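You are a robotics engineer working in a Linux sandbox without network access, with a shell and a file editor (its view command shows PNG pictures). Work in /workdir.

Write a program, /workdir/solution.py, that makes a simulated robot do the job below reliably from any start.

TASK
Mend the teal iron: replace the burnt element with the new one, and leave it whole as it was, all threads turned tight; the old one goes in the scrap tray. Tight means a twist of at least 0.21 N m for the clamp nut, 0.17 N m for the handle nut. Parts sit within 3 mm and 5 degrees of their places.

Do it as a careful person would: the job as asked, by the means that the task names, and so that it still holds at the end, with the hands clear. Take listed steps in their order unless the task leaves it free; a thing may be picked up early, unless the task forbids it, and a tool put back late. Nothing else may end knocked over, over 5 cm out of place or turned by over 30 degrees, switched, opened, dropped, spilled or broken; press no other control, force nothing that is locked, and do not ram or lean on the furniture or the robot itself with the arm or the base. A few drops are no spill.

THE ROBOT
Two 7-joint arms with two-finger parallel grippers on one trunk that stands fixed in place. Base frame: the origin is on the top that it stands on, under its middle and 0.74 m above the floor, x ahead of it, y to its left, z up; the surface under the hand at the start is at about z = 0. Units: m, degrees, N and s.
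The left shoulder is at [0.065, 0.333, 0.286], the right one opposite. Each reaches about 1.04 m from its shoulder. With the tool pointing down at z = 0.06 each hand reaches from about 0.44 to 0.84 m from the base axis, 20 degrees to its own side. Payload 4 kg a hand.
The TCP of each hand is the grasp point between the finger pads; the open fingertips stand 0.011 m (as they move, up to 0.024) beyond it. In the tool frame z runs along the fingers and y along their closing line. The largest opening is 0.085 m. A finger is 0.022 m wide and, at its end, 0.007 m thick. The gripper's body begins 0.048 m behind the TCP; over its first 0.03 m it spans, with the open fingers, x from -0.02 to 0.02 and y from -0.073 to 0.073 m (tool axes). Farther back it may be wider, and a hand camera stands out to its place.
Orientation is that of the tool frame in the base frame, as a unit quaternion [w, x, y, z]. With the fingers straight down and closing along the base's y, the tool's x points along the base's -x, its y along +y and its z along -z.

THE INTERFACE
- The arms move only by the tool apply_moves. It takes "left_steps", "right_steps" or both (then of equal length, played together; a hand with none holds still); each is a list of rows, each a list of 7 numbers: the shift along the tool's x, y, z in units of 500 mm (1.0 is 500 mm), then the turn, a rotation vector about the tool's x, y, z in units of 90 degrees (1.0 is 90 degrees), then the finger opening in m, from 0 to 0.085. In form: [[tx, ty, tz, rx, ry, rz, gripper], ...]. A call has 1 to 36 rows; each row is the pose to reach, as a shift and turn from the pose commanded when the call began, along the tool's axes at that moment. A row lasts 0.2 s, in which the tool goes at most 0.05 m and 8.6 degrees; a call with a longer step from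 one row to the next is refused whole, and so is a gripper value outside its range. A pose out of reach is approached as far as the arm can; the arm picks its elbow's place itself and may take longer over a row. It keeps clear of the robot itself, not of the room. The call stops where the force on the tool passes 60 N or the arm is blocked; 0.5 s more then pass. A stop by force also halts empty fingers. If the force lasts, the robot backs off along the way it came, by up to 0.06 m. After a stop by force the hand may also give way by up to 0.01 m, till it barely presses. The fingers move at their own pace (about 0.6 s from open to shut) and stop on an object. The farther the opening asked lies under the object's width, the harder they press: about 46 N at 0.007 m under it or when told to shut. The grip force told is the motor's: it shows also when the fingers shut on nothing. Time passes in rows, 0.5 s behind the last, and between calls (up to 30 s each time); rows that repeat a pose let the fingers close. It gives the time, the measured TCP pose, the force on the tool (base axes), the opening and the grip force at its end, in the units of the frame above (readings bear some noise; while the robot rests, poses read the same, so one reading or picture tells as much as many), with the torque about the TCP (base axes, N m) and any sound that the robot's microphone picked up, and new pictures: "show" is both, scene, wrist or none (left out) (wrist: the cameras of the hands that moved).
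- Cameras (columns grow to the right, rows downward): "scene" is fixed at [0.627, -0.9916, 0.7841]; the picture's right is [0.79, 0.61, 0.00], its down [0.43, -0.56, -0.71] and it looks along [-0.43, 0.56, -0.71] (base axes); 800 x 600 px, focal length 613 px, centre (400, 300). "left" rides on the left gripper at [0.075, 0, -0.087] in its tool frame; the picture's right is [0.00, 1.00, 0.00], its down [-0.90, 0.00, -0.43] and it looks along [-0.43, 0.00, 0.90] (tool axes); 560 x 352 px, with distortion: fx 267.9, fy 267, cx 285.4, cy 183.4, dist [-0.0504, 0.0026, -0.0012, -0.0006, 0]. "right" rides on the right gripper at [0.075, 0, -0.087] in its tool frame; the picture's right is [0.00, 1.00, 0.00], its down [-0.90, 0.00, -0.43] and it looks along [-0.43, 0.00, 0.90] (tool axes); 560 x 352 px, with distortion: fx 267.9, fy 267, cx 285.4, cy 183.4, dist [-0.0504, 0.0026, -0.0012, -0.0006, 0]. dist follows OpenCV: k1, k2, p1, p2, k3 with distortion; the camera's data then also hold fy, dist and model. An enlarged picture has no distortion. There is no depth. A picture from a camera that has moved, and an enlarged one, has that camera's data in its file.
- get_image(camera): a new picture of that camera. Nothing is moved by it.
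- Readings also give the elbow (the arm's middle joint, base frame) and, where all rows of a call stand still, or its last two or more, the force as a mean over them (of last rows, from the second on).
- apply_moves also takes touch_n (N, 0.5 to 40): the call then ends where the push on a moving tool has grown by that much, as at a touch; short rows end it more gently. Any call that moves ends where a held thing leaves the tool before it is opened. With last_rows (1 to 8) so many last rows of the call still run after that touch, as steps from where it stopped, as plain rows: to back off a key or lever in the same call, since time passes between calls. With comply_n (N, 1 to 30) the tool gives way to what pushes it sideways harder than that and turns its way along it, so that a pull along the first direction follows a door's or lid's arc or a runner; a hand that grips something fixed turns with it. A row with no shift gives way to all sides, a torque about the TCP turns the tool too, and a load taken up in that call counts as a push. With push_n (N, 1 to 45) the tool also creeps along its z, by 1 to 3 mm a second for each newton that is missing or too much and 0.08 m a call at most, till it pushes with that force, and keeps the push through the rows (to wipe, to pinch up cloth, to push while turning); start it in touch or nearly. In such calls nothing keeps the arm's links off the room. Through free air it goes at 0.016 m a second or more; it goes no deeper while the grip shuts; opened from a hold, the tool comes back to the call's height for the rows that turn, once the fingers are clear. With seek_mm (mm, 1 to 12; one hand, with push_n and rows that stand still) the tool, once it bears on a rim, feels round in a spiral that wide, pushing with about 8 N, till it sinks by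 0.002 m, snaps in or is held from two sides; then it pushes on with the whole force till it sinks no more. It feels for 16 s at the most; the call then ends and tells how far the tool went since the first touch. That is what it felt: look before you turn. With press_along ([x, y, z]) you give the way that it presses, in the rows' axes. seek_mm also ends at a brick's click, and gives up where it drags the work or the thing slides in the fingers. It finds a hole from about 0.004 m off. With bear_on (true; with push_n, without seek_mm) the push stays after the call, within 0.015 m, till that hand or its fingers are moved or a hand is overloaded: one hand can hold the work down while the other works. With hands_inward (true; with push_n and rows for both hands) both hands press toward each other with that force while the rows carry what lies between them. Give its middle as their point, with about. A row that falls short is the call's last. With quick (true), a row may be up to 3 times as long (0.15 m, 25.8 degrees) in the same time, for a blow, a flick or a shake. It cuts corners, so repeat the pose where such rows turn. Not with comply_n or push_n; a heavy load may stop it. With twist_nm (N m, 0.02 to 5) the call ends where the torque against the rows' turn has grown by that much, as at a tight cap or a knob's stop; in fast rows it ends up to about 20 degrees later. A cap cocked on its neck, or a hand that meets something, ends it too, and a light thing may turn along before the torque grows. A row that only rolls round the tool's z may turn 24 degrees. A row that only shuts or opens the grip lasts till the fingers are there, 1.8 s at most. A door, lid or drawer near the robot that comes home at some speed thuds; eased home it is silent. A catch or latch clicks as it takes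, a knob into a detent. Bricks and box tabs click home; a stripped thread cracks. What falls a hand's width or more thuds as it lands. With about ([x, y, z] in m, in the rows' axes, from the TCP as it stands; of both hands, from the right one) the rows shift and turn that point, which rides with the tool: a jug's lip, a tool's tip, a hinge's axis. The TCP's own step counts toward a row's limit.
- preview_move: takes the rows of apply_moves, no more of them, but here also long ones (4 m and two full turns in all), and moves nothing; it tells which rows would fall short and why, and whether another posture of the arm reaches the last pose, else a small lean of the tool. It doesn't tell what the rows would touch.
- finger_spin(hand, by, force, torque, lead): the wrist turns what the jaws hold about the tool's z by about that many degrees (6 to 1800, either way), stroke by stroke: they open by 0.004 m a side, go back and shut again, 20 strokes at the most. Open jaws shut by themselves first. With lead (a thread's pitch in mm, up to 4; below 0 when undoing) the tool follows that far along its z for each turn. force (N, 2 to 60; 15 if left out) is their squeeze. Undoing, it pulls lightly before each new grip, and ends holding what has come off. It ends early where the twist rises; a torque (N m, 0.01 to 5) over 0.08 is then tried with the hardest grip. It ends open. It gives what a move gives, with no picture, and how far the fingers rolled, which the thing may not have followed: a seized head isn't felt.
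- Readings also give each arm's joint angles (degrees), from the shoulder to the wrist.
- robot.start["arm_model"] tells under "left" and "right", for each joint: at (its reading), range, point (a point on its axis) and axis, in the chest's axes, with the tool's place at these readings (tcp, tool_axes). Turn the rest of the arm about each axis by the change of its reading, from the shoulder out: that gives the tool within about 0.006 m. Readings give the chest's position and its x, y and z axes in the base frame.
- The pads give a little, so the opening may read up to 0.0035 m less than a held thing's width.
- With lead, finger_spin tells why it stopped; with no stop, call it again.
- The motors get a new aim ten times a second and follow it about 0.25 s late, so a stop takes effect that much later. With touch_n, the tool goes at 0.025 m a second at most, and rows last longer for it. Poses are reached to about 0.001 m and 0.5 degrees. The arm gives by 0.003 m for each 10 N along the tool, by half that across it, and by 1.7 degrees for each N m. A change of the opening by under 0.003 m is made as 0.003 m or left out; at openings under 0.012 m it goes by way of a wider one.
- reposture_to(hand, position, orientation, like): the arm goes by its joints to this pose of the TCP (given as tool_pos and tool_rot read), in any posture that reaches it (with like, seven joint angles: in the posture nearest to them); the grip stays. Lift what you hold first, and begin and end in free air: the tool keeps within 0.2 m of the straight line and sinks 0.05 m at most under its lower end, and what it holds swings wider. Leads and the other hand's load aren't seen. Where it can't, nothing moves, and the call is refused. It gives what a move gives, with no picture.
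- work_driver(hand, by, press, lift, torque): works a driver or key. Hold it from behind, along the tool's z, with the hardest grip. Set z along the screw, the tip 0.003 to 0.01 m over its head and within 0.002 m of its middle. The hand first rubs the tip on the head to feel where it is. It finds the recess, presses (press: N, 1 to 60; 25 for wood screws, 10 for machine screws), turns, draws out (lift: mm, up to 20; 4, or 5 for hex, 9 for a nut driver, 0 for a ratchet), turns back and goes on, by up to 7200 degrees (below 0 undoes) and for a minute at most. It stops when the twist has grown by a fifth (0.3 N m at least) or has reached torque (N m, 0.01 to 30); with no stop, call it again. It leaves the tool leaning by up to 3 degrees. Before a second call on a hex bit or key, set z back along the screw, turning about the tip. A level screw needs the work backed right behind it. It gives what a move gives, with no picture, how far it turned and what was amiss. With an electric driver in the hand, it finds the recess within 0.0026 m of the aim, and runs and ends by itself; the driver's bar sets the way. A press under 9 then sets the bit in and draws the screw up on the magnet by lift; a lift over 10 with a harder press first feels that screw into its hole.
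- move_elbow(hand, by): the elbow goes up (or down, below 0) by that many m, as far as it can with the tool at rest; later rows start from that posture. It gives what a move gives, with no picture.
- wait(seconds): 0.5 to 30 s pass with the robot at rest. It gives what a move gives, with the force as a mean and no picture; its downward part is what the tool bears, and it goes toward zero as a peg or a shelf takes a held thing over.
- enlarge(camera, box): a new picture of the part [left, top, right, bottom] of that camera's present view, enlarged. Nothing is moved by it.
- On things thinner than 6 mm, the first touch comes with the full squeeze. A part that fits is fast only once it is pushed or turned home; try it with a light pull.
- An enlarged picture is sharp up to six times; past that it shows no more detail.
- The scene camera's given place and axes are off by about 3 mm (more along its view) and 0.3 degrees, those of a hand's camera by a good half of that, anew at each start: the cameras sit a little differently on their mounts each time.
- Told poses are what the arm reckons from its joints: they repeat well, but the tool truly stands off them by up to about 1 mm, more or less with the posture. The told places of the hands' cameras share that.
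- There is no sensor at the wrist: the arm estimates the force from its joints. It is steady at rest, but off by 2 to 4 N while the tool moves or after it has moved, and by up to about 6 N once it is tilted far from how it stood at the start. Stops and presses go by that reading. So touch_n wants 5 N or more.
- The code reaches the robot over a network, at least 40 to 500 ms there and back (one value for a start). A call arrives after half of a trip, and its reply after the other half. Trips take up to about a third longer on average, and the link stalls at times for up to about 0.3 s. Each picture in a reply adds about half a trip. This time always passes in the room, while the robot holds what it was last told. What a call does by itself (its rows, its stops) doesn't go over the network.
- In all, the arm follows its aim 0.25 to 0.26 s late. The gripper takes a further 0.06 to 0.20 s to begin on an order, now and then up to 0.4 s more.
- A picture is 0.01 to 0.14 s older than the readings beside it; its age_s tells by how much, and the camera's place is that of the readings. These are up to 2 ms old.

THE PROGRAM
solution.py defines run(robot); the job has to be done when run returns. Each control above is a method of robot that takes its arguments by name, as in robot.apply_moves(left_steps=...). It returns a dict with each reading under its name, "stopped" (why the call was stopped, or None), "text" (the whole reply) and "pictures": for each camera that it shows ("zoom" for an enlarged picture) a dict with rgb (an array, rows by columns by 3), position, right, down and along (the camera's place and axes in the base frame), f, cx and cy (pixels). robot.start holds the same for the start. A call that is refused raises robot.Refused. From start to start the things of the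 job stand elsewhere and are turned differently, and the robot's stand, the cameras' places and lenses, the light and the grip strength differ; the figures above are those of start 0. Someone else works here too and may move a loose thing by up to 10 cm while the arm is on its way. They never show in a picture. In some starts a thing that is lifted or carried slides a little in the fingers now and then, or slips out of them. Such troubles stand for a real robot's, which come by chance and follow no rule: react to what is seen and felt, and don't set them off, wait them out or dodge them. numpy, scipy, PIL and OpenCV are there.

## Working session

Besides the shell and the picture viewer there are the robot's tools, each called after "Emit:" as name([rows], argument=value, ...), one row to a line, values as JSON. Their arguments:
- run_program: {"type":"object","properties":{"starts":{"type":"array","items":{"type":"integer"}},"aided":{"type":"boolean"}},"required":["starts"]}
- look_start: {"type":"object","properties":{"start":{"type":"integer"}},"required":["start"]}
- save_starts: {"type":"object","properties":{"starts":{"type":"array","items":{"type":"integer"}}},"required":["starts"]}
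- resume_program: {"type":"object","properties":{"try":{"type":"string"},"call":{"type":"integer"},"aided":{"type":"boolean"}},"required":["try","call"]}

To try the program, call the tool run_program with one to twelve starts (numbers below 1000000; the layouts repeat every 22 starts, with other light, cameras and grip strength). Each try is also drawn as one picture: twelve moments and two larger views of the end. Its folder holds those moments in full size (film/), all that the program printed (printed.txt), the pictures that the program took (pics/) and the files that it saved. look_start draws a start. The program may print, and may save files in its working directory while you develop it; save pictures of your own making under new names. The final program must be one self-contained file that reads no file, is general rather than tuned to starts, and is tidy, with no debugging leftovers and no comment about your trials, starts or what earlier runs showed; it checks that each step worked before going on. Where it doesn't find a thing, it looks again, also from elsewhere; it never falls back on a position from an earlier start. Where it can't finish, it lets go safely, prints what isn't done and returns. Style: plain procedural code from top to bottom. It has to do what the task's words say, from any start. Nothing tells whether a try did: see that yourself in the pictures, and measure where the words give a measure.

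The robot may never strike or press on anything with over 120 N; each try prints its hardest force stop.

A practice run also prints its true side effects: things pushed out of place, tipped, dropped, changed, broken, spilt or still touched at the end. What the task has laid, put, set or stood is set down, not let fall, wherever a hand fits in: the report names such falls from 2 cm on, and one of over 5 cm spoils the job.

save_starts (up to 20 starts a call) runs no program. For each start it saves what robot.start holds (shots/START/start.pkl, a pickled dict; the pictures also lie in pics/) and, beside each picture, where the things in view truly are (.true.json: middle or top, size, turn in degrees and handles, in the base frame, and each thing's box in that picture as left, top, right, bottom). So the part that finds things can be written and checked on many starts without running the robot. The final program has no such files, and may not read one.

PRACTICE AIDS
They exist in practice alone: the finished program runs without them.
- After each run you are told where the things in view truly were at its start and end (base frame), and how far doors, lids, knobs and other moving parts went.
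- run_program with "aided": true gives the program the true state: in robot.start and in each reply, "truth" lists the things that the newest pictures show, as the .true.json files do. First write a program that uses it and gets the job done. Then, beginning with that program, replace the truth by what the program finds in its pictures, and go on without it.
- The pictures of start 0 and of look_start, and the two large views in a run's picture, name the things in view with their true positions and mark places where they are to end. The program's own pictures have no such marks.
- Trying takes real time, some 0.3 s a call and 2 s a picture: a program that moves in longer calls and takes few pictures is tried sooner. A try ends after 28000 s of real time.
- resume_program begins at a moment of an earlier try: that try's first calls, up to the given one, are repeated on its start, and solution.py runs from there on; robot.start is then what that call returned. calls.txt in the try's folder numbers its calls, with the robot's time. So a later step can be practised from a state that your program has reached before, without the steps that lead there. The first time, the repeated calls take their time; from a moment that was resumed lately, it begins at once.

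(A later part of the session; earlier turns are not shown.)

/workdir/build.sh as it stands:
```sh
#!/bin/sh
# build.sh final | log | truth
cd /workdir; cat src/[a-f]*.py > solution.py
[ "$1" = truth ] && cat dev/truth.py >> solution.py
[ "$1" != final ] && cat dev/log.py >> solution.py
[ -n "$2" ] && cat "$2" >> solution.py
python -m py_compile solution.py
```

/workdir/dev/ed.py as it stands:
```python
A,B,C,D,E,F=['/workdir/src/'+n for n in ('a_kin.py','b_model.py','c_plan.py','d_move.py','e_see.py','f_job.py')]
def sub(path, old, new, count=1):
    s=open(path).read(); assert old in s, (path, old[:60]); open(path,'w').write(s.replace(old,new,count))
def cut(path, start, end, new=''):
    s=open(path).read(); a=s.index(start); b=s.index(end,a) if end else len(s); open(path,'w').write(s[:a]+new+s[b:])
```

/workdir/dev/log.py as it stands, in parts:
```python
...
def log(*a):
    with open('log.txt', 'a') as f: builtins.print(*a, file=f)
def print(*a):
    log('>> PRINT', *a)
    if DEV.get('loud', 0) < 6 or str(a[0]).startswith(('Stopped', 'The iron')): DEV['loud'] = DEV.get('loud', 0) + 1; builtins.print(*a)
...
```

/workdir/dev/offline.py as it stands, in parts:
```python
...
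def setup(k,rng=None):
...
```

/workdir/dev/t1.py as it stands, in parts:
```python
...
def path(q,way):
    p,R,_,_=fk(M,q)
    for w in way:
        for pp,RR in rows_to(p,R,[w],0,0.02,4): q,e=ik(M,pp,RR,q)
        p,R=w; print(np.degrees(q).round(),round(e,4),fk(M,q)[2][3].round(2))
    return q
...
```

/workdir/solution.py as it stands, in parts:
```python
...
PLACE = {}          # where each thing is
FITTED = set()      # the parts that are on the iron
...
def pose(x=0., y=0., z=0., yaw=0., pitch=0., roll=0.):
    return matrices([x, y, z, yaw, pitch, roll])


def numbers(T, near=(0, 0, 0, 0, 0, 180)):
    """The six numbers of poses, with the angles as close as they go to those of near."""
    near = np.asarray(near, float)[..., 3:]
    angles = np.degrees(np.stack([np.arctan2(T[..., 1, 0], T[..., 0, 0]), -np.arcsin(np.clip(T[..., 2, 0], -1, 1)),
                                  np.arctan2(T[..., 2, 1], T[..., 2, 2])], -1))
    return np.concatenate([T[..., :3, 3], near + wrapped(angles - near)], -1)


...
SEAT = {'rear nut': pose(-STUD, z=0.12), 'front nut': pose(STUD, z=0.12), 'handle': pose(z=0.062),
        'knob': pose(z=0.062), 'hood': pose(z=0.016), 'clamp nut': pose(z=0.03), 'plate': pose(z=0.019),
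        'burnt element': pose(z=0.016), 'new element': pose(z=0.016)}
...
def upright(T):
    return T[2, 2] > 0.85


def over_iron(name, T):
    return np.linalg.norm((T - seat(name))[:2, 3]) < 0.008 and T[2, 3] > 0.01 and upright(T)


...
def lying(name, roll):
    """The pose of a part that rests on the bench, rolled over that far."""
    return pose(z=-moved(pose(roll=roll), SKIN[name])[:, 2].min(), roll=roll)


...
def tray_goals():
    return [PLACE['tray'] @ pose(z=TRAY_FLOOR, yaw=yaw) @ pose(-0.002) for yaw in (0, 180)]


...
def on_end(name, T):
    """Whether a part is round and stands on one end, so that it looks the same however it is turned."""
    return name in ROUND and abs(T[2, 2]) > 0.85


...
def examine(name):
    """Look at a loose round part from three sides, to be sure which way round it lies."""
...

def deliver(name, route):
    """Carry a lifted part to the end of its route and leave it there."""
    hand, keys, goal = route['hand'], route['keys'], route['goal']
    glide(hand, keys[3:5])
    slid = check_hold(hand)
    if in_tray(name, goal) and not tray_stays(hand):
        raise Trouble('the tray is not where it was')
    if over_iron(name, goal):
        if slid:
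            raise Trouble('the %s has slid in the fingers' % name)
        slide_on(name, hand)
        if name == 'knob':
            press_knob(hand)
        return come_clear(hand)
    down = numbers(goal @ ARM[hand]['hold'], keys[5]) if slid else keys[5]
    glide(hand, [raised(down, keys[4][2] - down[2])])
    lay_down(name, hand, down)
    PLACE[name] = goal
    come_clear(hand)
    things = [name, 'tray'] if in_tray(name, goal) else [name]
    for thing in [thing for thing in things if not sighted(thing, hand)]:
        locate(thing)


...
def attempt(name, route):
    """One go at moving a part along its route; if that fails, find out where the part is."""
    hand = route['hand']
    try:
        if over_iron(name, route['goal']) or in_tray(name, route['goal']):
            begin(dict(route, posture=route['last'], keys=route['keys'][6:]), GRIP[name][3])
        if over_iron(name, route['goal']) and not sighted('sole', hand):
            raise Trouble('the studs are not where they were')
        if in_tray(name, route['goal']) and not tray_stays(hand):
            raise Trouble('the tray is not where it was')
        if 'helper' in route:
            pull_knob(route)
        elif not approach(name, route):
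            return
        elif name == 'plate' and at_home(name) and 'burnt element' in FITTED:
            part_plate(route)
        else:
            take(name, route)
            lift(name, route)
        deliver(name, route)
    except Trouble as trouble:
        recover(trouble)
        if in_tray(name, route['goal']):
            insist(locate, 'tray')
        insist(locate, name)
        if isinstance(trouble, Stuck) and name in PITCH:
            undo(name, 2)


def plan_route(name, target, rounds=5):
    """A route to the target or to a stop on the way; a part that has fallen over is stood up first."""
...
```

View /tmp/n185.png

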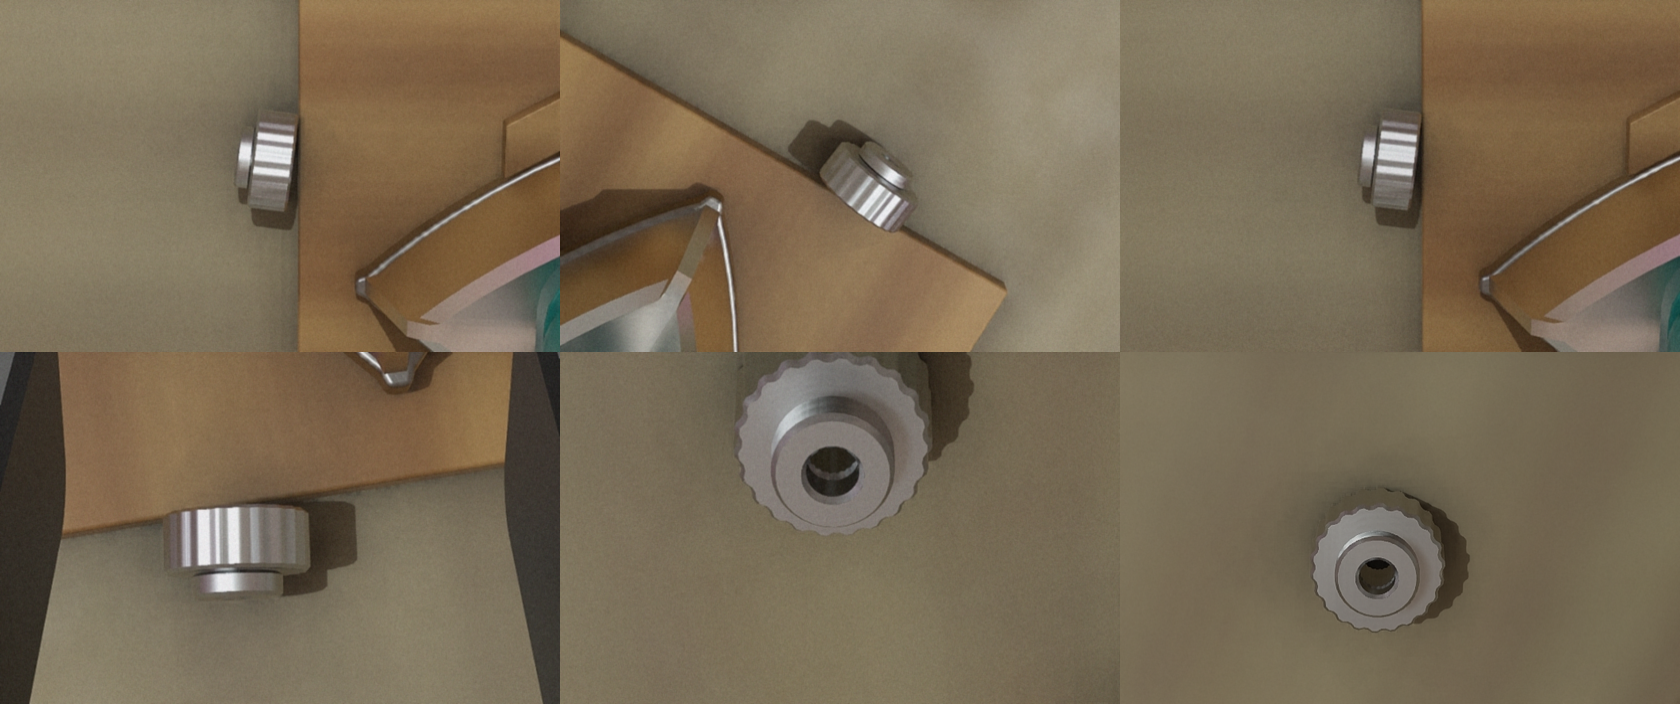

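```bash
cd /workdir; python3 - <<'EOF'
import sys; sys.path.insert(0,'dev')
from ed import *
sub(F, '''    """One go at moving a part along its route; if that fails, find out where the part is."""
    hand = route['hand']
''', '''    """One go at moving a part along its route; if that fails, find out where the part is.

    A round part shows which end is its top far better when it stands, so it is examined once it has been stood up."""
    hand, fallen = route['hand'], not upright(PLACE[name])
''')
sub(F, '''        deliver(name, route)
    except Trouble as trouble:
''', '''        deliver(name, route)
        if fallen and on_end(name, PLACE[name]):
            examine(name)
    except Trouble as trouble:
''')
EOF
./build.sh final; cp solution.py /tmp/final_v5.py; diff /tmp/final_v4.py solution.py; awk 'length>120' solution.py; grep -c "log(" solution.py
cat > /tmp/o185.py <<'EOF'
exec(open('/workdir/dev/offline.py').read().split("TROUBLE=dict")[0])
setup(9)
name='rear nut'
for n in ('new element',): PLACE[n]=PLACE['sole']@SEAT[n]; FITTED.add(n)
FITTED.discard('burnt element'); PLACE['burnt element']=tray_goals()[0]; FITTED.discard(name)
PLACE[name]=pose(0.215,-0.05,0,30)@lying(name,180)
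for _ in range(4):
    t=time.time(); r=plan_route(name,'iron')
    print(r and (r['hand'],numbers(r['goal'],(0,)*6).round(3)),round(time.time()-t))
    if not r or over_iron(name,r['goal']): break
    PLACE[name]=r['goal']
EOF
cat dev/st.py | head -8; cd dev && timeout 200 python3 /tmp/o185.py
```

```text
1786,1787c1786,1789
<     """One go at moving a part along its route; if that fails, find out where the part is."""
<     hand = route['hand']
---
>     """One go at moving a part along its route; if that fails, find out where the part is.
> 
>     A round part shows which end is its top far better when it stands, so it is examined once it has been stood up."""
>     hand, fallen = route['hand'], not upright(PLACE[name])
1804a1807,1808
>         if fallen and on_end(name, PLACE[name]):
>             examine(name)
0
import re,sys,time,json,pickle
sys.path.insert(0,'/workdir/dev')
for f in ('a_kin','b_model','c_plan','d_move','e_see','f_job'): exec(compile(open(f'/workdir/src/{f}.py').read(),f,'exec'))
np.set_printoptions(precision=3,suppress=True,linewidth=200)
def states(run):
    out=[]
    with open(f'/workdir/runs/{run}/states.pkl','rb') as f:
        while True:
('left', array([ 0.31 , -0.302,  0.012, 10.   ,  0.   , 90.   ])) 11
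('right', array([ 0.35 , -0.452,  0.   , 10.   ,  0.   ,  0.   ])) 5
('right', array([ 0.2  , -0.399,  0.126, 10.   ,  0.   ,  0.   ])) 0
```

Emit:
run_program(starts=[185,178,182,181,196,191,190,184,194,193,177])

```text
start 185: the program ran to its end; ended at 2514 s after 871 calls; force stops 0; side effects: none; picture: runs/062_start185/film.png
truly, at the start (base frame, m): new element middle [0.311, -0.116, 0.012], turned 81.0 degrees; iron hood middle [0.2, -0.338, 0.039], turned 90.0 degrees; iron handle middle [0.2, -0.342, 0.091], turned 90.0 degrees; heat knob middle [0.2, -0.342, 0.069], turned 90.0 degrees; handle nut middle [0.2, -0.399, 0.127], turned 90.0 degrees; handle nut middle [0.2, -0.285, 0.127], turned 90.0 degrees; scrap tray top [0.215, -0.552, 0.004], turned 85.0 degrees; scrap tray middle [0.215, -0.552, 0.011], turned 85.0 degrees; cockerel latch middle [0.29, -0.74, 0.037], turned 90.0 degrees; blue reel middle [0.3, 0.08, 0.021], turned -90.0 degrees; soleplate middle [0.2, -0.331, 0.07], turned 90.0 degrees; red reel middle [0.3, 0.155, 0.021], turned -90.0 degrees; yellow reel middle [0.225, 0.08, 0.021], turned -90.0 degrees; brass nut middle [0.19, -0.73, 0.007], turned -90.0 degrees
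truly, at the end (base frame, m): new element middle [0.201, -0.339, 0.027], turned 89.0 degrees; iron hood middle [0.2, -0.337, 0.039], turned 89.0 degrees; iron handle middle [0.201, -0.342, 0.091], turned 89.0 degrees; heat knob middle [0.2, -0.342, 0.069], turned 88.0 degrees; handle nut middle [0.199, -0.399, 0.127], turned 71.0 degrees; handle nut middle [0.202, -0.285, 0.127], turned 69.0 degrees; burnt element middle [0.216, -0.554, 0.016], turned 176.0 degrees; scrap tray top [0.215, -0.552, 0.004], turned 85.0 degrees
Trying again, as the left hand was stopped: out of reach.
Trying again, as the left hand was stopped: out of reach.
Trying again, as the new element has slid in the fingers.
Trying again, as the rear nut has slipped out of the fingers.
The iron is mended.

start 178: the program ran to its end; ended at 2409 s after 726 calls; force stops 0; side effects: none; picture: runs/062_start178/film.png
truly, at the start (base frame, m): new element middle [0.178, -0.091, 0.012], turned 160.0 degrees; iron hood middle [0.2, -0.338, 0.039], turned 90.0 degrees; iron handle middle [0.2, -0.342, 0.091], turned 90.0 degrees; heat knob middle [0.2, -0.342, 0.069], turned 90.0 degrees; handle nut middle [0.2, -0.399, 0.127], turned 90.0 degrees; handle nut middle [0.2, -0.285, 0.127], turned 90.0 degrees; scrap tray top [0.223, -0.569, 0.004], turned 119.0 degrees; blue reel middle [0.3, 0.08, 0.021], turned -90.0 degrees; cockerel latch middle [0.29, -0.74, 0.037], turned 90.0 degrees; red reel middle [0.3, 0.155, 0.021], turned -90.0 degrees; scrap tray middle [0.223, -0.569, 0.011], turned 119.0 degrees; yellow reel middle [0.225, 0.08, 0.021], turned -90.0 degrees
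truly, at the end (base frame, m): iron hood middle [0.2, -0.339, 0.039], turned 90.0 degrees; iron handle middle [0.2, -0.344, 0.091], turned 90.0 degrees; heat knob middle [0.201, -0.343, 0.069], turned 89.0 degrees; handle nut middle [0.201, -0.4, 0.127], turned 59.0 degrees; handle nut middle [0.201, -0.286, 0.127], turned 22.0 degrees; burnt element middle [0.223, -0.569, 0.016], turned 29.0 degrees; scrap tray top [0.223, -0.569, 0.004], turned 119.0 degrees
The iron is mended.

start 182: the program ran to its end; ended at 2313 s after 802 calls; force stops 0; side effects: none; picture: runs/062_start182/film.png
truly, at the start (base frame, m): new element middle [0.213, -0.284, 0.012], turned -112.0 degrees; iron hood middle [0.15, -0.538, 0.039], turned 90.0 degrees; iron handle middle [0.15, -0.542, 0.091], turned 90.0 degrees; heat knob middle [0.15, -0.542, 0.069], turned 90.0 degrees; handle nut middle [0.15, -0.599, 0.127], turned 90.0 degrees; handle nut middle [0.15, -0.485, 0.127], turned 90.0 degrees; scrap tray top [0.079, -0.77, 0.004], turned 102.0 degrees; scrap tray middle [0.079, -0.77, 0.011], turned 102.0 degrees; soleplate middle [0.15, -0.531, 0.07], turned 90.0 degrees; leaflet middle [-0.187, -0.542, 0.133], turned 88.0 degrees; grip pillar middle [0.07, -0.93, 0.023], turned -90.0 degrees; red reel middle [0.25, -0.045, 0.021], turned -90.0 degrees; blue reel middle [0.25, -0.12, 0.021], turned -90.0 degrees; brass nut middle [0.14, -0.93, 0.007], turned -90.0 degrees; yellow bobbin middle [0.26, 0.025, 0.006], turned -90.0 degrees
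truly, at the end (base frame, m): iron hood middle [0.149, -0.537, 0.039], turned 89.0 degrees; iron handle middle [0.148, -0.54, 0.091], turned 89.0 degrees; heat knob middle [0.149, -0.541, 0.069], turned 89.0 degrees; handle nut middle [0.148, -0.598, 0.127], turned 66.0 degrees; handle nut middle [0.15, -0.485, 0.127], turned 56.0 degrees; burnt element middle [0.076, -0.77, 0.016], turned 12.0 degrees; scrap tray top [0.079, -0.77, 0.004], turned 102.0 degrees
The iron is mended.

start 181: the program ran to its end; ended at 2150 s after 653 calls; force stops 0; side effects: none; picture: runs/062_start181/film.png
truly, at the start (base frame, m): new element middle [0.403, -0.09, 0.012], turned -117.0 degrees; iron hood middle [0.486, -0.275, 0.039], turned 135.0 degrees; iron handle middle [0.489, -0.278, 0.091], turned 135.0 degrees; heat knob middle [0.489, -0.278, 0.069], turned 135.0 degrees; handle nut middle [0.529, -0.318, 0.127], turned 135.0 degrees; handle nut middle [0.449, -0.238, 0.127], turned 135.0 degrees; scrap tray top [0.691, -0.436, 0.004], turned 155.0 degrees; leaflet middle [0.352, -0.528, 0.133], turned 133.0 degrees; soleplate middle [0.481, -0.27, 0.07], turned 135.0 degrees; reel pin middle [0.205, -0.057, 0.044], turned -45.0 degrees
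truly, at the end (base frame, m): new element middle [0.485, -0.274, 0.028], turned 134.0 degrees; iron hood middle [0.484, -0.274, 0.039], turned 134.0 degrees; iron handle middle [0.486, -0.277, 0.091], turned 134.0 degrees; heat knob middle [0.487, -0.277, 0.069], turned 134.0 degrees; handle nut middle [0.527, -0.318, 0.127], turned 102.0 degrees; handle nut middle [0.448, -0.236, 0.127], turned 108.0 degrees; burnt element middle [0.693, -0.432, 0.016], turned -114.0 degrees; scrap tray top [0.691, -0.436, 0.004], turned 155.0 degrees
Trying again, as the front nut has slipped out of the fingers.
The iron is mended.

start 196: the program ran to its end; ended at 2273 s after 731 calls; force stops 0; side effects: none; picture: runs/062_start196/film.png
truly, at the start (base frame, m): new element middle [0.205, -0.082, 0.012], turned 166.0 degrees; iron hood middle [0.2, -0.288, 0.039], turned 90.0 degrees; iron handle middle [0.2, -0.292, 0.091], turned 90.0 degrees; heat knob middle [0.2, -0.292, 0.069], turned 90.0 degrees; handle nut middle [0.2, -0.349, 0.127], turned 90.0 degrees; handle nut middle [0.2, -0.235, 0.127], turned 90.0 degrees; scrap tray top [0.221, -0.511, 0.004], turned 106.0 degrees; cockerel latch middle [0.29, -0.69, 0.037], turned 90.0 degrees; hinge pin middle [0.29, -0.77, 0.012], turned 90.0 degrees; draught damper middle [0.29, -0.854, 0.029], turned 90.0 degrees; brass nut middle [0.19, -0.68, 0.007], turned -90.0 degrees; scrap tray middle [0.221, -0.511, 0.011], turned 106.0 degrees; brass nut middle [0.19, -0.75, 0.007], turned -90.0 degrees; grip pillar middle [0.12, -0.68, 0.023], turned -90.0 degrees; blue reel middle [0.3, 0.13, 0.021], turned -90.0 degrees
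truly, at the end (base frame, m): new element middle [0.2, -0.288, 0.027], turned 89.0 degrees; iron hood middle [0.201, -0.289, 0.039], turned 89.0 degrees; iron handle middle [0.2, -0.291, 0.091], turned 88.0 degrees; heat knob middle [0.2, -0.292, 0.069], turned 88.0 degrees; handle nut middle [0.199, -0.349, 0.127], turned 4.0 degrees; handle nut middle [0.201, -0.235, 0.127], turned 55.0 degrees; burnt element middle [0.219, -0.514, 0.016], turned 16.0 degrees; scrap tray top [0.221, -0.511, 0.004], turned 106.0 degrees
Trying again, as the fingers did not close on the rear nut.
The iron is mended.

start 191: the program ran to its end; ended at 2421 s after 838 calls; force stops 0; side effects: none; picture: runs/062_start191/film.png
truly, at the start (base frame, m): new element middle [0.233, -0.271, 0.012], turned -151.0 degrees; iron hood middle [0.15, -0.538, 0.039], turned 90.0 degrees; iron handle middle [0.15, -0.542, 0.091], turned 90.0 degrees; heat knob middle [0.15, -0.542, 0.069], turned 90.0 degrees; handle nut middle [0.15, -0.599, 0.127], turned 90.0 degrees; handle nut middle [0.15, -0.485, 0.127], turned 90.0 degrees; scrap tray top [0.193, -0.788, 0.004], turned 86.0 degrees; grip pillar middle [0.07, -0.93, 0.023], turned -90.0 degrees; scrap tray middle [0.193, -0.788, 0.011], turned 86.0 degrees; brass nut middle [0.14, -0.93, 0.007], turned -90.0 degrees; cockerel latch middle [0.24, -0.94, 0.037], turned 90.0 degrees; wooden grip middle [-0.015, -0.965, 0.012], turned 90.0 degrees; grip pillar middle [0.07, -1.0, 0.023], turned -90.0 degrees; brass nut middle [0.14, -1.0, 0.007], turned -90.0 degrees; soleplate middle [0.15, -0.53, 0.07], turned 90.0 degrees; hinge pin middle [0.241, -1.02, 0.012], turned 90.0 degrees
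truly, at the end (base frame, m): iron hood middle [0.151, -0.538, 0.039], turned 89.0 degrees; iron handle middle [0.151, -0.54, 0.091], turned 89.0 degrees; heat knob middle [0.15, -0.541, 0.069], turned 89.0 degrees; handle nut middle [0.149, -0.598, 0.127], turned 65.0 degrees; handle nut middle [0.151, -0.484, 0.127], turned 57.0 degrees; burnt element middle [0.194, -0.789, 0.016], turned 175.0 degrees; scrap tray top [0.193, -0.788, 0.004], turned 86.0 degrees
Trying again, as the fingers did not close on the new element.
The iron is mended.

start 190: the program ran to its end; ended at 2168 s after 659 calls; force stops 0; side effects: none; picture: runs/062_start190/film.png
truly, at the start (base frame, m): new element middle [0.344, -0.024, 0.012], turned -153.0 degrees; iron hood middle [0.486, -0.275, 0.039], turned 135.0 degrees; iron handle middle [0.489, -0.278, 0.091], turned 135.0 degrees; heat knob middle [0.489, -0.278, 0.069], turned 135.0 degrees; handle nut middle [0.529, -0.318, 0.127], turned 135.0 degrees; handle nut middle [0.449, -0.238, 0.127], turned 135.0 degrees; scrap tray top [0.629, -0.431, 0.004], turned 126.0 degrees; leaflet middle [0.353, -0.568, 0.133], turned 146.0 degrees; scrap tray middle [0.629, -0.431, 0.011], turned 126.0 degrees; grip pillar middle [0.706, -0.609, 0.023], turned -45.0 degrees; wooden grip middle [0.671, -0.694, 0.012], turned 135.0 degrees; soleplate middle [0.481, -0.27, 0.07], turned 135.0 degrees; blue reel middle [0.261, 0.091, 0.021], turned -45.0 degrees; brass nut middle [0.756, -0.559, 0.007], turned -45.0 degrees; reel pin middle [0.205, -0.057, 0.044], turned -45.0 degrees; grip pillar middle [0.756, -0.658, 0.023], turned -45.0 degrees
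truly, at the end (base frame, m): new element middle [0.487, -0.276, 0.028], turned 134.0 degrees; iron hood middle [0.485, -0.274, 0.039], turned 134.0 degrees; iron handle middle [0.488, -0.279, 0.091], turned 134.0 degrees; heat knob middle [0.488, -0.278, 0.069], turned 135.0 degrees; handle nut middle [0.528, -0.319, 0.127], turned 99.0 degrees; handle nut middle [0.448, -0.237, 0.127], turned 99.0 degrees; burnt element middle [0.629, -0.434, 0.016], turned 36.0 degrees; scrap tray top [0.629, -0.431, 0.004], turned 126.0 degrees
Trying again, as the plate has slipped out of the fingers.
The iron is mended.

start 184: the program ran to its end; ended at 2359 s after 791 calls; force stops 0; side effects: none; picture: runs/062_start184/film.png
truly, at the start (base frame, m): new element middle [0.317, -0.077, 0.012], turned 52.0 degrees; iron hood middle [0.2, -0.338, 0.039], turned 90.0 degrees; iron handle middle [0.2, -0.342, 0.091], turned 90.0 degrees; heat knob middle [0.2, -0.342, 0.069], turned 90.0 degrees; handle nut middle [0.2, -0.399, 0.127], turned 90.0 degrees; handle nut middle [0.2, -0.285, 0.127], turned 90.0 degrees; blue reel middle [0.3, 0.08, 0.021], turned -90.0 degrees; red reel middle [0.3, 0.155, 0.021], turned -90.0 degrees; cockerel latch middle [0.29, -0.74, 0.037], turned 90.0 degrees; soleplate middle [0.2, -0.331, 0.07], turned 90.0 degrees; scrap tray middle [0.153, -0.571, 0.011], turned 88.0 degrees; yellow reel middle [0.225, 0.08, 0.021], turned -90.0 degrees
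truly, at the end (base frame, m): iron hood middle [0.201, -0.338, 0.039], turned 89.0 degrees; iron handle middle [0.199, -0.341, 0.091], turned 89.0 degrees; heat knob middle [0.2, -0.341, 0.069], turned 89.0 degrees; handle nut middle [0.199, -0.398, 0.127], turned 103.0 degrees; handle nut middle [0.201, -0.284, 0.127], turned 59.0 degrees; burnt element middle [0.155, -0.572, 0.016], turned -2.0 degrees; scrap tray top [0.153, -0.571, 0.004], turned 88.0 degrees
The iron is mended.

start 194: the program ran to its end; ended at 2176 s after 654 calls; force stops 0; side effects: none; picture: runs/062_start194/film.png
truly, at the start (base frame, m): new element middle [0.185, 0.045, 0.012], turned -177.0 degrees; iron hood middle [0.2, -0.238, 0.039], turned 90.0 degrees; iron handle middle [0.2, -0.242, 0.091], turned 90.0 degrees; heat knob middle [0.2, -0.242, 0.069], turned 90.0 degrees; handle nut middle [0.2, -0.299, 0.127], turned 90.0 degrees; handle nut middle [0.2, -0.185, 0.127], turned 90.0 degrees; scrap tray top [0.225, -0.49, 0.004], turned 104.0 degrees; cockerel latch middle [0.29, -0.64, 0.037], turned 90.0 degrees; scrap tray middle [0.225, -0.49, 0.011], turned 104.0 degrees; blue reel middle [0.3, 0.18, 0.021], turned -90.0 degrees
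truly, at the end (base frame, m): iron hood middle [0.2, -0.235, 0.039], turned 89.0 degrees; iron handle middle [0.198, -0.239, 0.091], turned 89.0 degrees; heat knob middle [0.199, -0.24, 0.069], turned 87.0 degrees; handle nut middle [0.198, -0.297, 0.127], turned 59.0 degrees; handle nut middle [0.2, -0.183, 0.127], turned 64.0 degrees; burnt element middle [0.224, -0.494, 0.016], turned -165.0 degrees; scrap tray top [0.225, -0.49, 0.004], turned 104.0 degrees
The iron is mended.

start 193: the program ran to its end; ended at 2288 s after 826 calls; force stops 0; side effects: none; picture: runs/062_start193/film.png
truly, at the start (base frame, m): new element middle [0.269, -0.297, 0.012], turned 79.0 degrees; iron hood middle [0.15, -0.538, 0.039], turned 90.0 degrees; iron handle middle [0.15, -0.542, 0.091], turned 90.0 degrees; heat knob middle [0.15, -0.542, 0.069], turned 90.0 degrees; handle nut middle [0.15, -0.599, 0.127], turned 90.0 degrees; handle nut middle [0.15, -0.485, 0.127], turned 90.0 degrees; scrap tray top [0.146, -0.774, 0.004], turned 105.0 degrees; scrap tray middle [0.146, -0.774, 0.011], turned 105.0 degrees; soleplate middle [0.15, -0.531, 0.07], turned 90.0 degrees; grip pillar middle [0.07, -0.93, 0.023], turned -90.0 degrees; red reel middle [0.25, -0.045, 0.021], turned -90.0 degrees; brass nut middle [0.14, -0.93, 0.007], turned -90.0 degrees; blue reel middle [0.25, -0.12, 0.021], turned -90.0 degrees; cockerel latch middle [0.24, -0.94, 0.037], turned 90.0 degrees; yellow bobbin middle [0.26, 0.025, 0.006], turned -90.0 degrees; wooden grip middle [-0.015, -0.965, 0.012], turned 90.0 degrees
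truly, at the end (base frame, m): new element middle [0.149, -0.54, 0.027], turned 89.0 degrees; iron hood middle [0.15, -0.537, 0.039], turned 89.0 degrees; iron handle middle [0.15, -0.543, 0.091], turned 89.0 degrees; heat knob middle [0.15, -0.542, 0.069], turned 88.0 degrees; handle nut middle [0.149, -0.599, 0.127], turned 55.0 degrees; handle nut middle [0.151, -0.485, 0.127], turned 53.0 degrees; burnt element middle [0.146, -0.776, 0.016], turned 15.0 degrees; scrap tray top [0.146, -0.774, 0.004], turned 105.0 degrees
The iron is mended.

start 177: the program ran to its end; ended at 558 s after 171 calls; force stops 0; side effects: di nut0 on the floor; picture: runs/062_start177/film.png
truly, at the start (base frame, m): new element middle [0.339, -0.053, 0.012], turned 162.0 degrees; iron hood middle [0.486, -0.275, 0.039], turned 135.0 degrees; iron handle middle [0.489, -0.277, 0.091], turned 135.0 degrees; heat knob middle [0.489, -0.277, 0.069], turned 135.0 degrees; handle nut middle [0.529, -0.318, 0.127], turned 135.0 degrees; handle nut middle [0.449, -0.237, 0.127], turned 135.0 degrees; scrap tray top [0.658, -0.466, 0.004], turned 159.0 degrees; leaflet middle [0.337, -0.554, 0.133], turned 121.0 degrees; soleplate middle [0.481, -0.269, 0.07], turned 135.0 degrees; scrap tray middle [0.658, -0.466, 0.011], turned 159.0 degrees; reel pin middle [0.205, -0.057, 0.044], turned -45.0 degrees
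truly, at the end (base frame, m): new element middle [0.339, -0.053, 0.012], turned 162.0 degrees; iron hood middle [0.487, -0.274, 0.039], turned 136.0 degrees; iron handle middle [0.49, -0.277, 0.091], turned 136.0 degrees; heat knob middle [0.49, -0.277, 0.069], turned 136.0 degrees; handle nut middle [0.293, -0.549, -0.733], turned 127.0 degrees; handle nut middle [0.449, -0.237, 0.127], turned 136.0 degrees; scrap tray top [0.658, -0.466, 0.004], turned 159.0 degrees; soleplate middle [0.482, -0.269, 0.07], turned 136.0 degrees; scrap tray middle [0.658, -0.466, 0.011], turned 159.0 degrees; leaflet middle [0.337, -0.554, 0.133], turned 121.0 degrees; cockerel latch middle [0.834, -0.495, 0.037], turned 135.0 degrees; grip pillar middle [0.707, -0.608, 0.023], turned -45.0 degrees; brass nut middle [0.756, -0.559, 0.007], turned -45.0 degrees
Trying again, as the rear nut has slipped out of the fingers.
Stopped, as the rear nut has no way to the bench. Not done: take the rear nut off; take the front nut off; take the handle off; take the knob off; take the hood off; take the clamp nut off; take the plate off; scrap the burnt element; fit the new element; fit the plate; fit the clamp nut; fit the hood; fit the knob; fit the handle; fit the front nut; fit the rear nut.
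```

View /workdir/runs/062_start177/film.png

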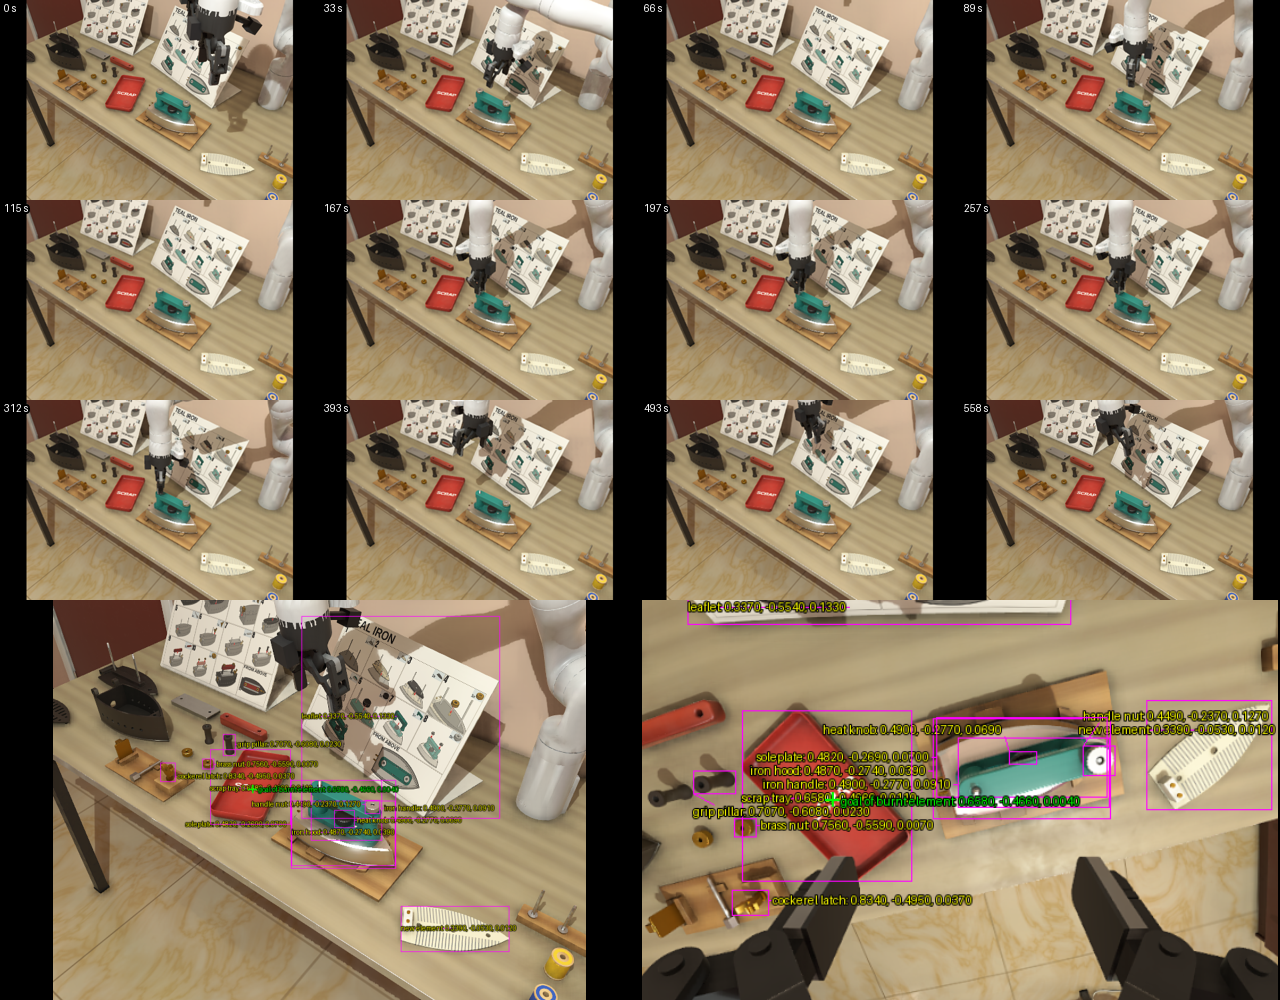

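```bash
cd /workdir; cmp solution.py /tmp/final_v5.py && echo same; sed -n 85,171p runs/062_start177/calls.txt | awk '{printf "%s:%s:%s ", $1,$2,substr($4,1,3)} END{print ""}'; for s in 184 196 178 193; do echo; echo $s; tail -n 62 runs/062_start$s/calls.txt | awk 'NR>1{printf "%s%.1f ", substr($4,1,1), $2-p} {p=$2} END{print ""}'; done; python3 - <<'EOF'
import cv2, numpy as np
ims=[]
for s in (185,178,182,181,196,191,190,184,194,193):
    im=cv2.imread(f'runs/062_start{s}/film.png'); t=im[600:,:640].copy(); t=cv2.resize(t,(480,300)); cv2.putText(t,str(s),(2,22),0,0.7,(0,255,255),2); ims.append(t)
ims+= [np.zeros_like(ims[0])]*2
cv2.imwrite('/tmp/ends.png',np.vstack([np.hstack(ims[i:i+4]) for i in (0,4,8)]))
EOF
```

```text
same
85:322.0:app 86:326.2:app 87:332.1:app 88:336.3:app 89:342.1:app 90:343.2:app 91:344.6:app 92:362.4:rep 93:363.1:app 94:363.2:enl 95:364.3:app 96:367.3:app 97:368.4:app 98:370.1:app 99:371.3:app 100:373.5:rep 101:374.8:app 102:374.9:enl 103:376.6:enl 104:377.2:enl 105:377.8:enl 106:380.6:enl 107:393.5:rep 108:394.2:app 109:394.3:enl 110:396.1:enl 111:398.8:enl 112:401.5:enl 113:402.1:enl 114:414.9:rep 115:415.7:app 116:415.7:enl 117:417.1:enl 118:417.7:enl 119:420.5:enl 120:423.0:enl 121:440.7:rep 122:441.5:app 123:441.5:enl 124:443.3:enl 125:446.2:enl 126:449.0:enl 127:453.4:rep 128:454.1:app 129:454.2:enl 130:454.3:enl 131:463.3:rep 132:464.0:app 133:464.1:enl 134:464.2:enl 135:473.4:rep 136:474.1:app 137:474.2:enl 138:474.3:enl 139:487.2:rep 140:488.3:app 141:488.4:enl 142:493.1:rep 143:494.2:app 144:494.3:enl 145:496.1:enl 146:498.8:enl 147:501.4:enl 148:510.7:rep 149:511.5:app 150:511.6:enl 151:513.3:enl 152:515.8:enl 153:516.3:enl 154:525.7:rep 155:526.4:app 156:526.5:enl 157:528.3:enl 158:530.4:enl 159:533.0:enl 160:537.8:rep 161:538.5:app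 162:538.6:enl 163:538.7:enl 164:547.5:rep 165:548.2:app 166:548.3:enl 167:548.4:enl 168:557.5:rep 169:558.2:app 170:558.2:enl 171:558.4:enl 

184
e0.1 a1.1 a3.0 a1.0 a4.2 a6.8 a6.2 a6.4 a7.0 a6.7 a1.0 a1.3 r2.0 a0.8 e0.1 a1.1 a3.0 a1.5 a1.4 a3.0 a4.5 a6.1 a4.3 a6.2 a1.0 a1.4 r1.6 a0.8 e0.1 a1.1 a3.0 a1.0 a4.2 a6.2 a4.6 a6.2 a1.0 a1.4 r1.7 a0.8 e0.1 a1.0 a3.0 a1.1 a4.2 a6.0 a1.3 a2.8 a3.4 a3.2 a0.9 a2.2 a3.3 a3.7 a3.1 a3.6 a3.4 a4.0 a1.0 a1.4 r4.3 

196
e0.1 a1.1 a2.9 a1.2 a3.1 a5.2 a3.1 a4.8 a3.4 a5.9 a3.1 a5.5 a2.4 a3.8 a3.6 a5.1 a3.2 a4.9 a5.6 a4.6 a3.1 a4.8 a3.2 a4.5 a3.2 a4.9 a3.2 a4.7 a3.6 a4.7 a3.6 a4.7 a4.0 a5.7 a3.1 a4.8 a3.2 a5.1 a4.4 a4.7 a3.2 a5.0 a3.2 a4.7 a3.2 a4.9 a1.4 a2.8 a3.3 a3.4 a1.0 a2.3 a3.3 a3.4 a1.0 a2.2 a3.3 a3.4 a1.1 a1.4 r9.0 

178
a3.2 a1.4 a4.5 a6.0 a4.5 a6.0 a4.5 a6.0 a4.6 a5.8 a1.5 a1.6 r2.3 a1.0 e0.4 a1.3 a3.3 a1.2 a4.4 a6.1 a4.4 a6.1 a4.4 a5.9 a1.5 a1.6 r2.0 a1.0 e0.4 a1.4 a3.2 a1.5 a5.2 a6.1 a4.8 a6.3 a4.4 a6.1 a1.2 a1.7 r2.0 a1.1 e0.3 a1.4 a3.3 a1.2 a3.3 a4.5 a3.6 a3.8 a1.3 a2.8 a3.7 a3.4 a1.2 a2.6 a3.7 a3.6 a1.5 a1.6 r4.6 

193
a1.1 a6.9 a3.0 a1.3 a1.0 a1.0 a1.0 a1.8 a1.2 a1.3 r2.9 a0.8 e0.1 a1.0 a3.0 a1.0 a4.1 a6.2 a4.7 a6.2 a4.2 a6.0 a4.2 a6.1 a4.2 a5.8 a5.0 a5.6 a4.2 a5.9 a6.7 a6.0 a4.6 a5.8 a4.1 a5.6 a4.3 a5.8 a4.1 a6.0 a4.6 a5.8 a4.1 a5.8 a4.2 a5.8 a2.8 a4.1 a3.4 a3.2 a1.5 a2.9 a3.4 a3.3 a0.9 a2.0 a3.4 a3.5 a1.0 a1.5 r8.9 
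```

View /tmp/ends.png

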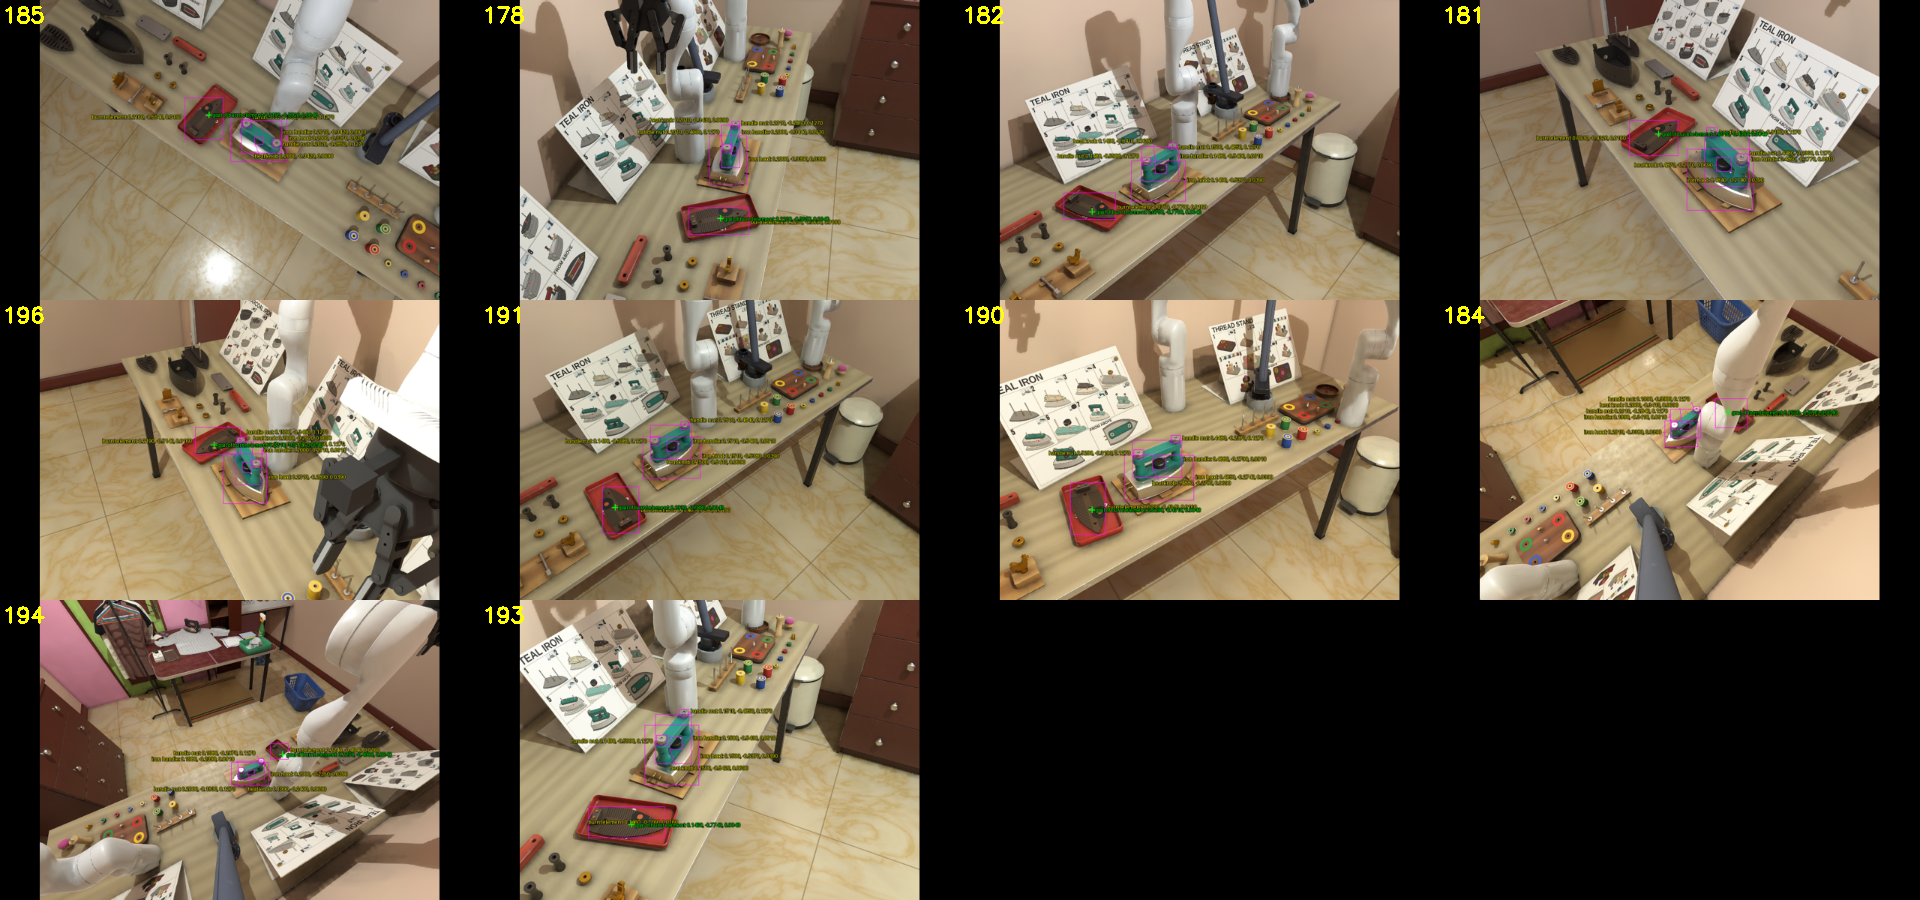

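```bash
cd /workdir && cmp solution.py /tmp/final_v5.py && echo same && python3 -m py_compile solution.py && wc -l solution.py && grep -nE "open\(|truth|pickle|imwrite|\.save\(" solution.py | head
```

```text
same
2064 solution.py
```

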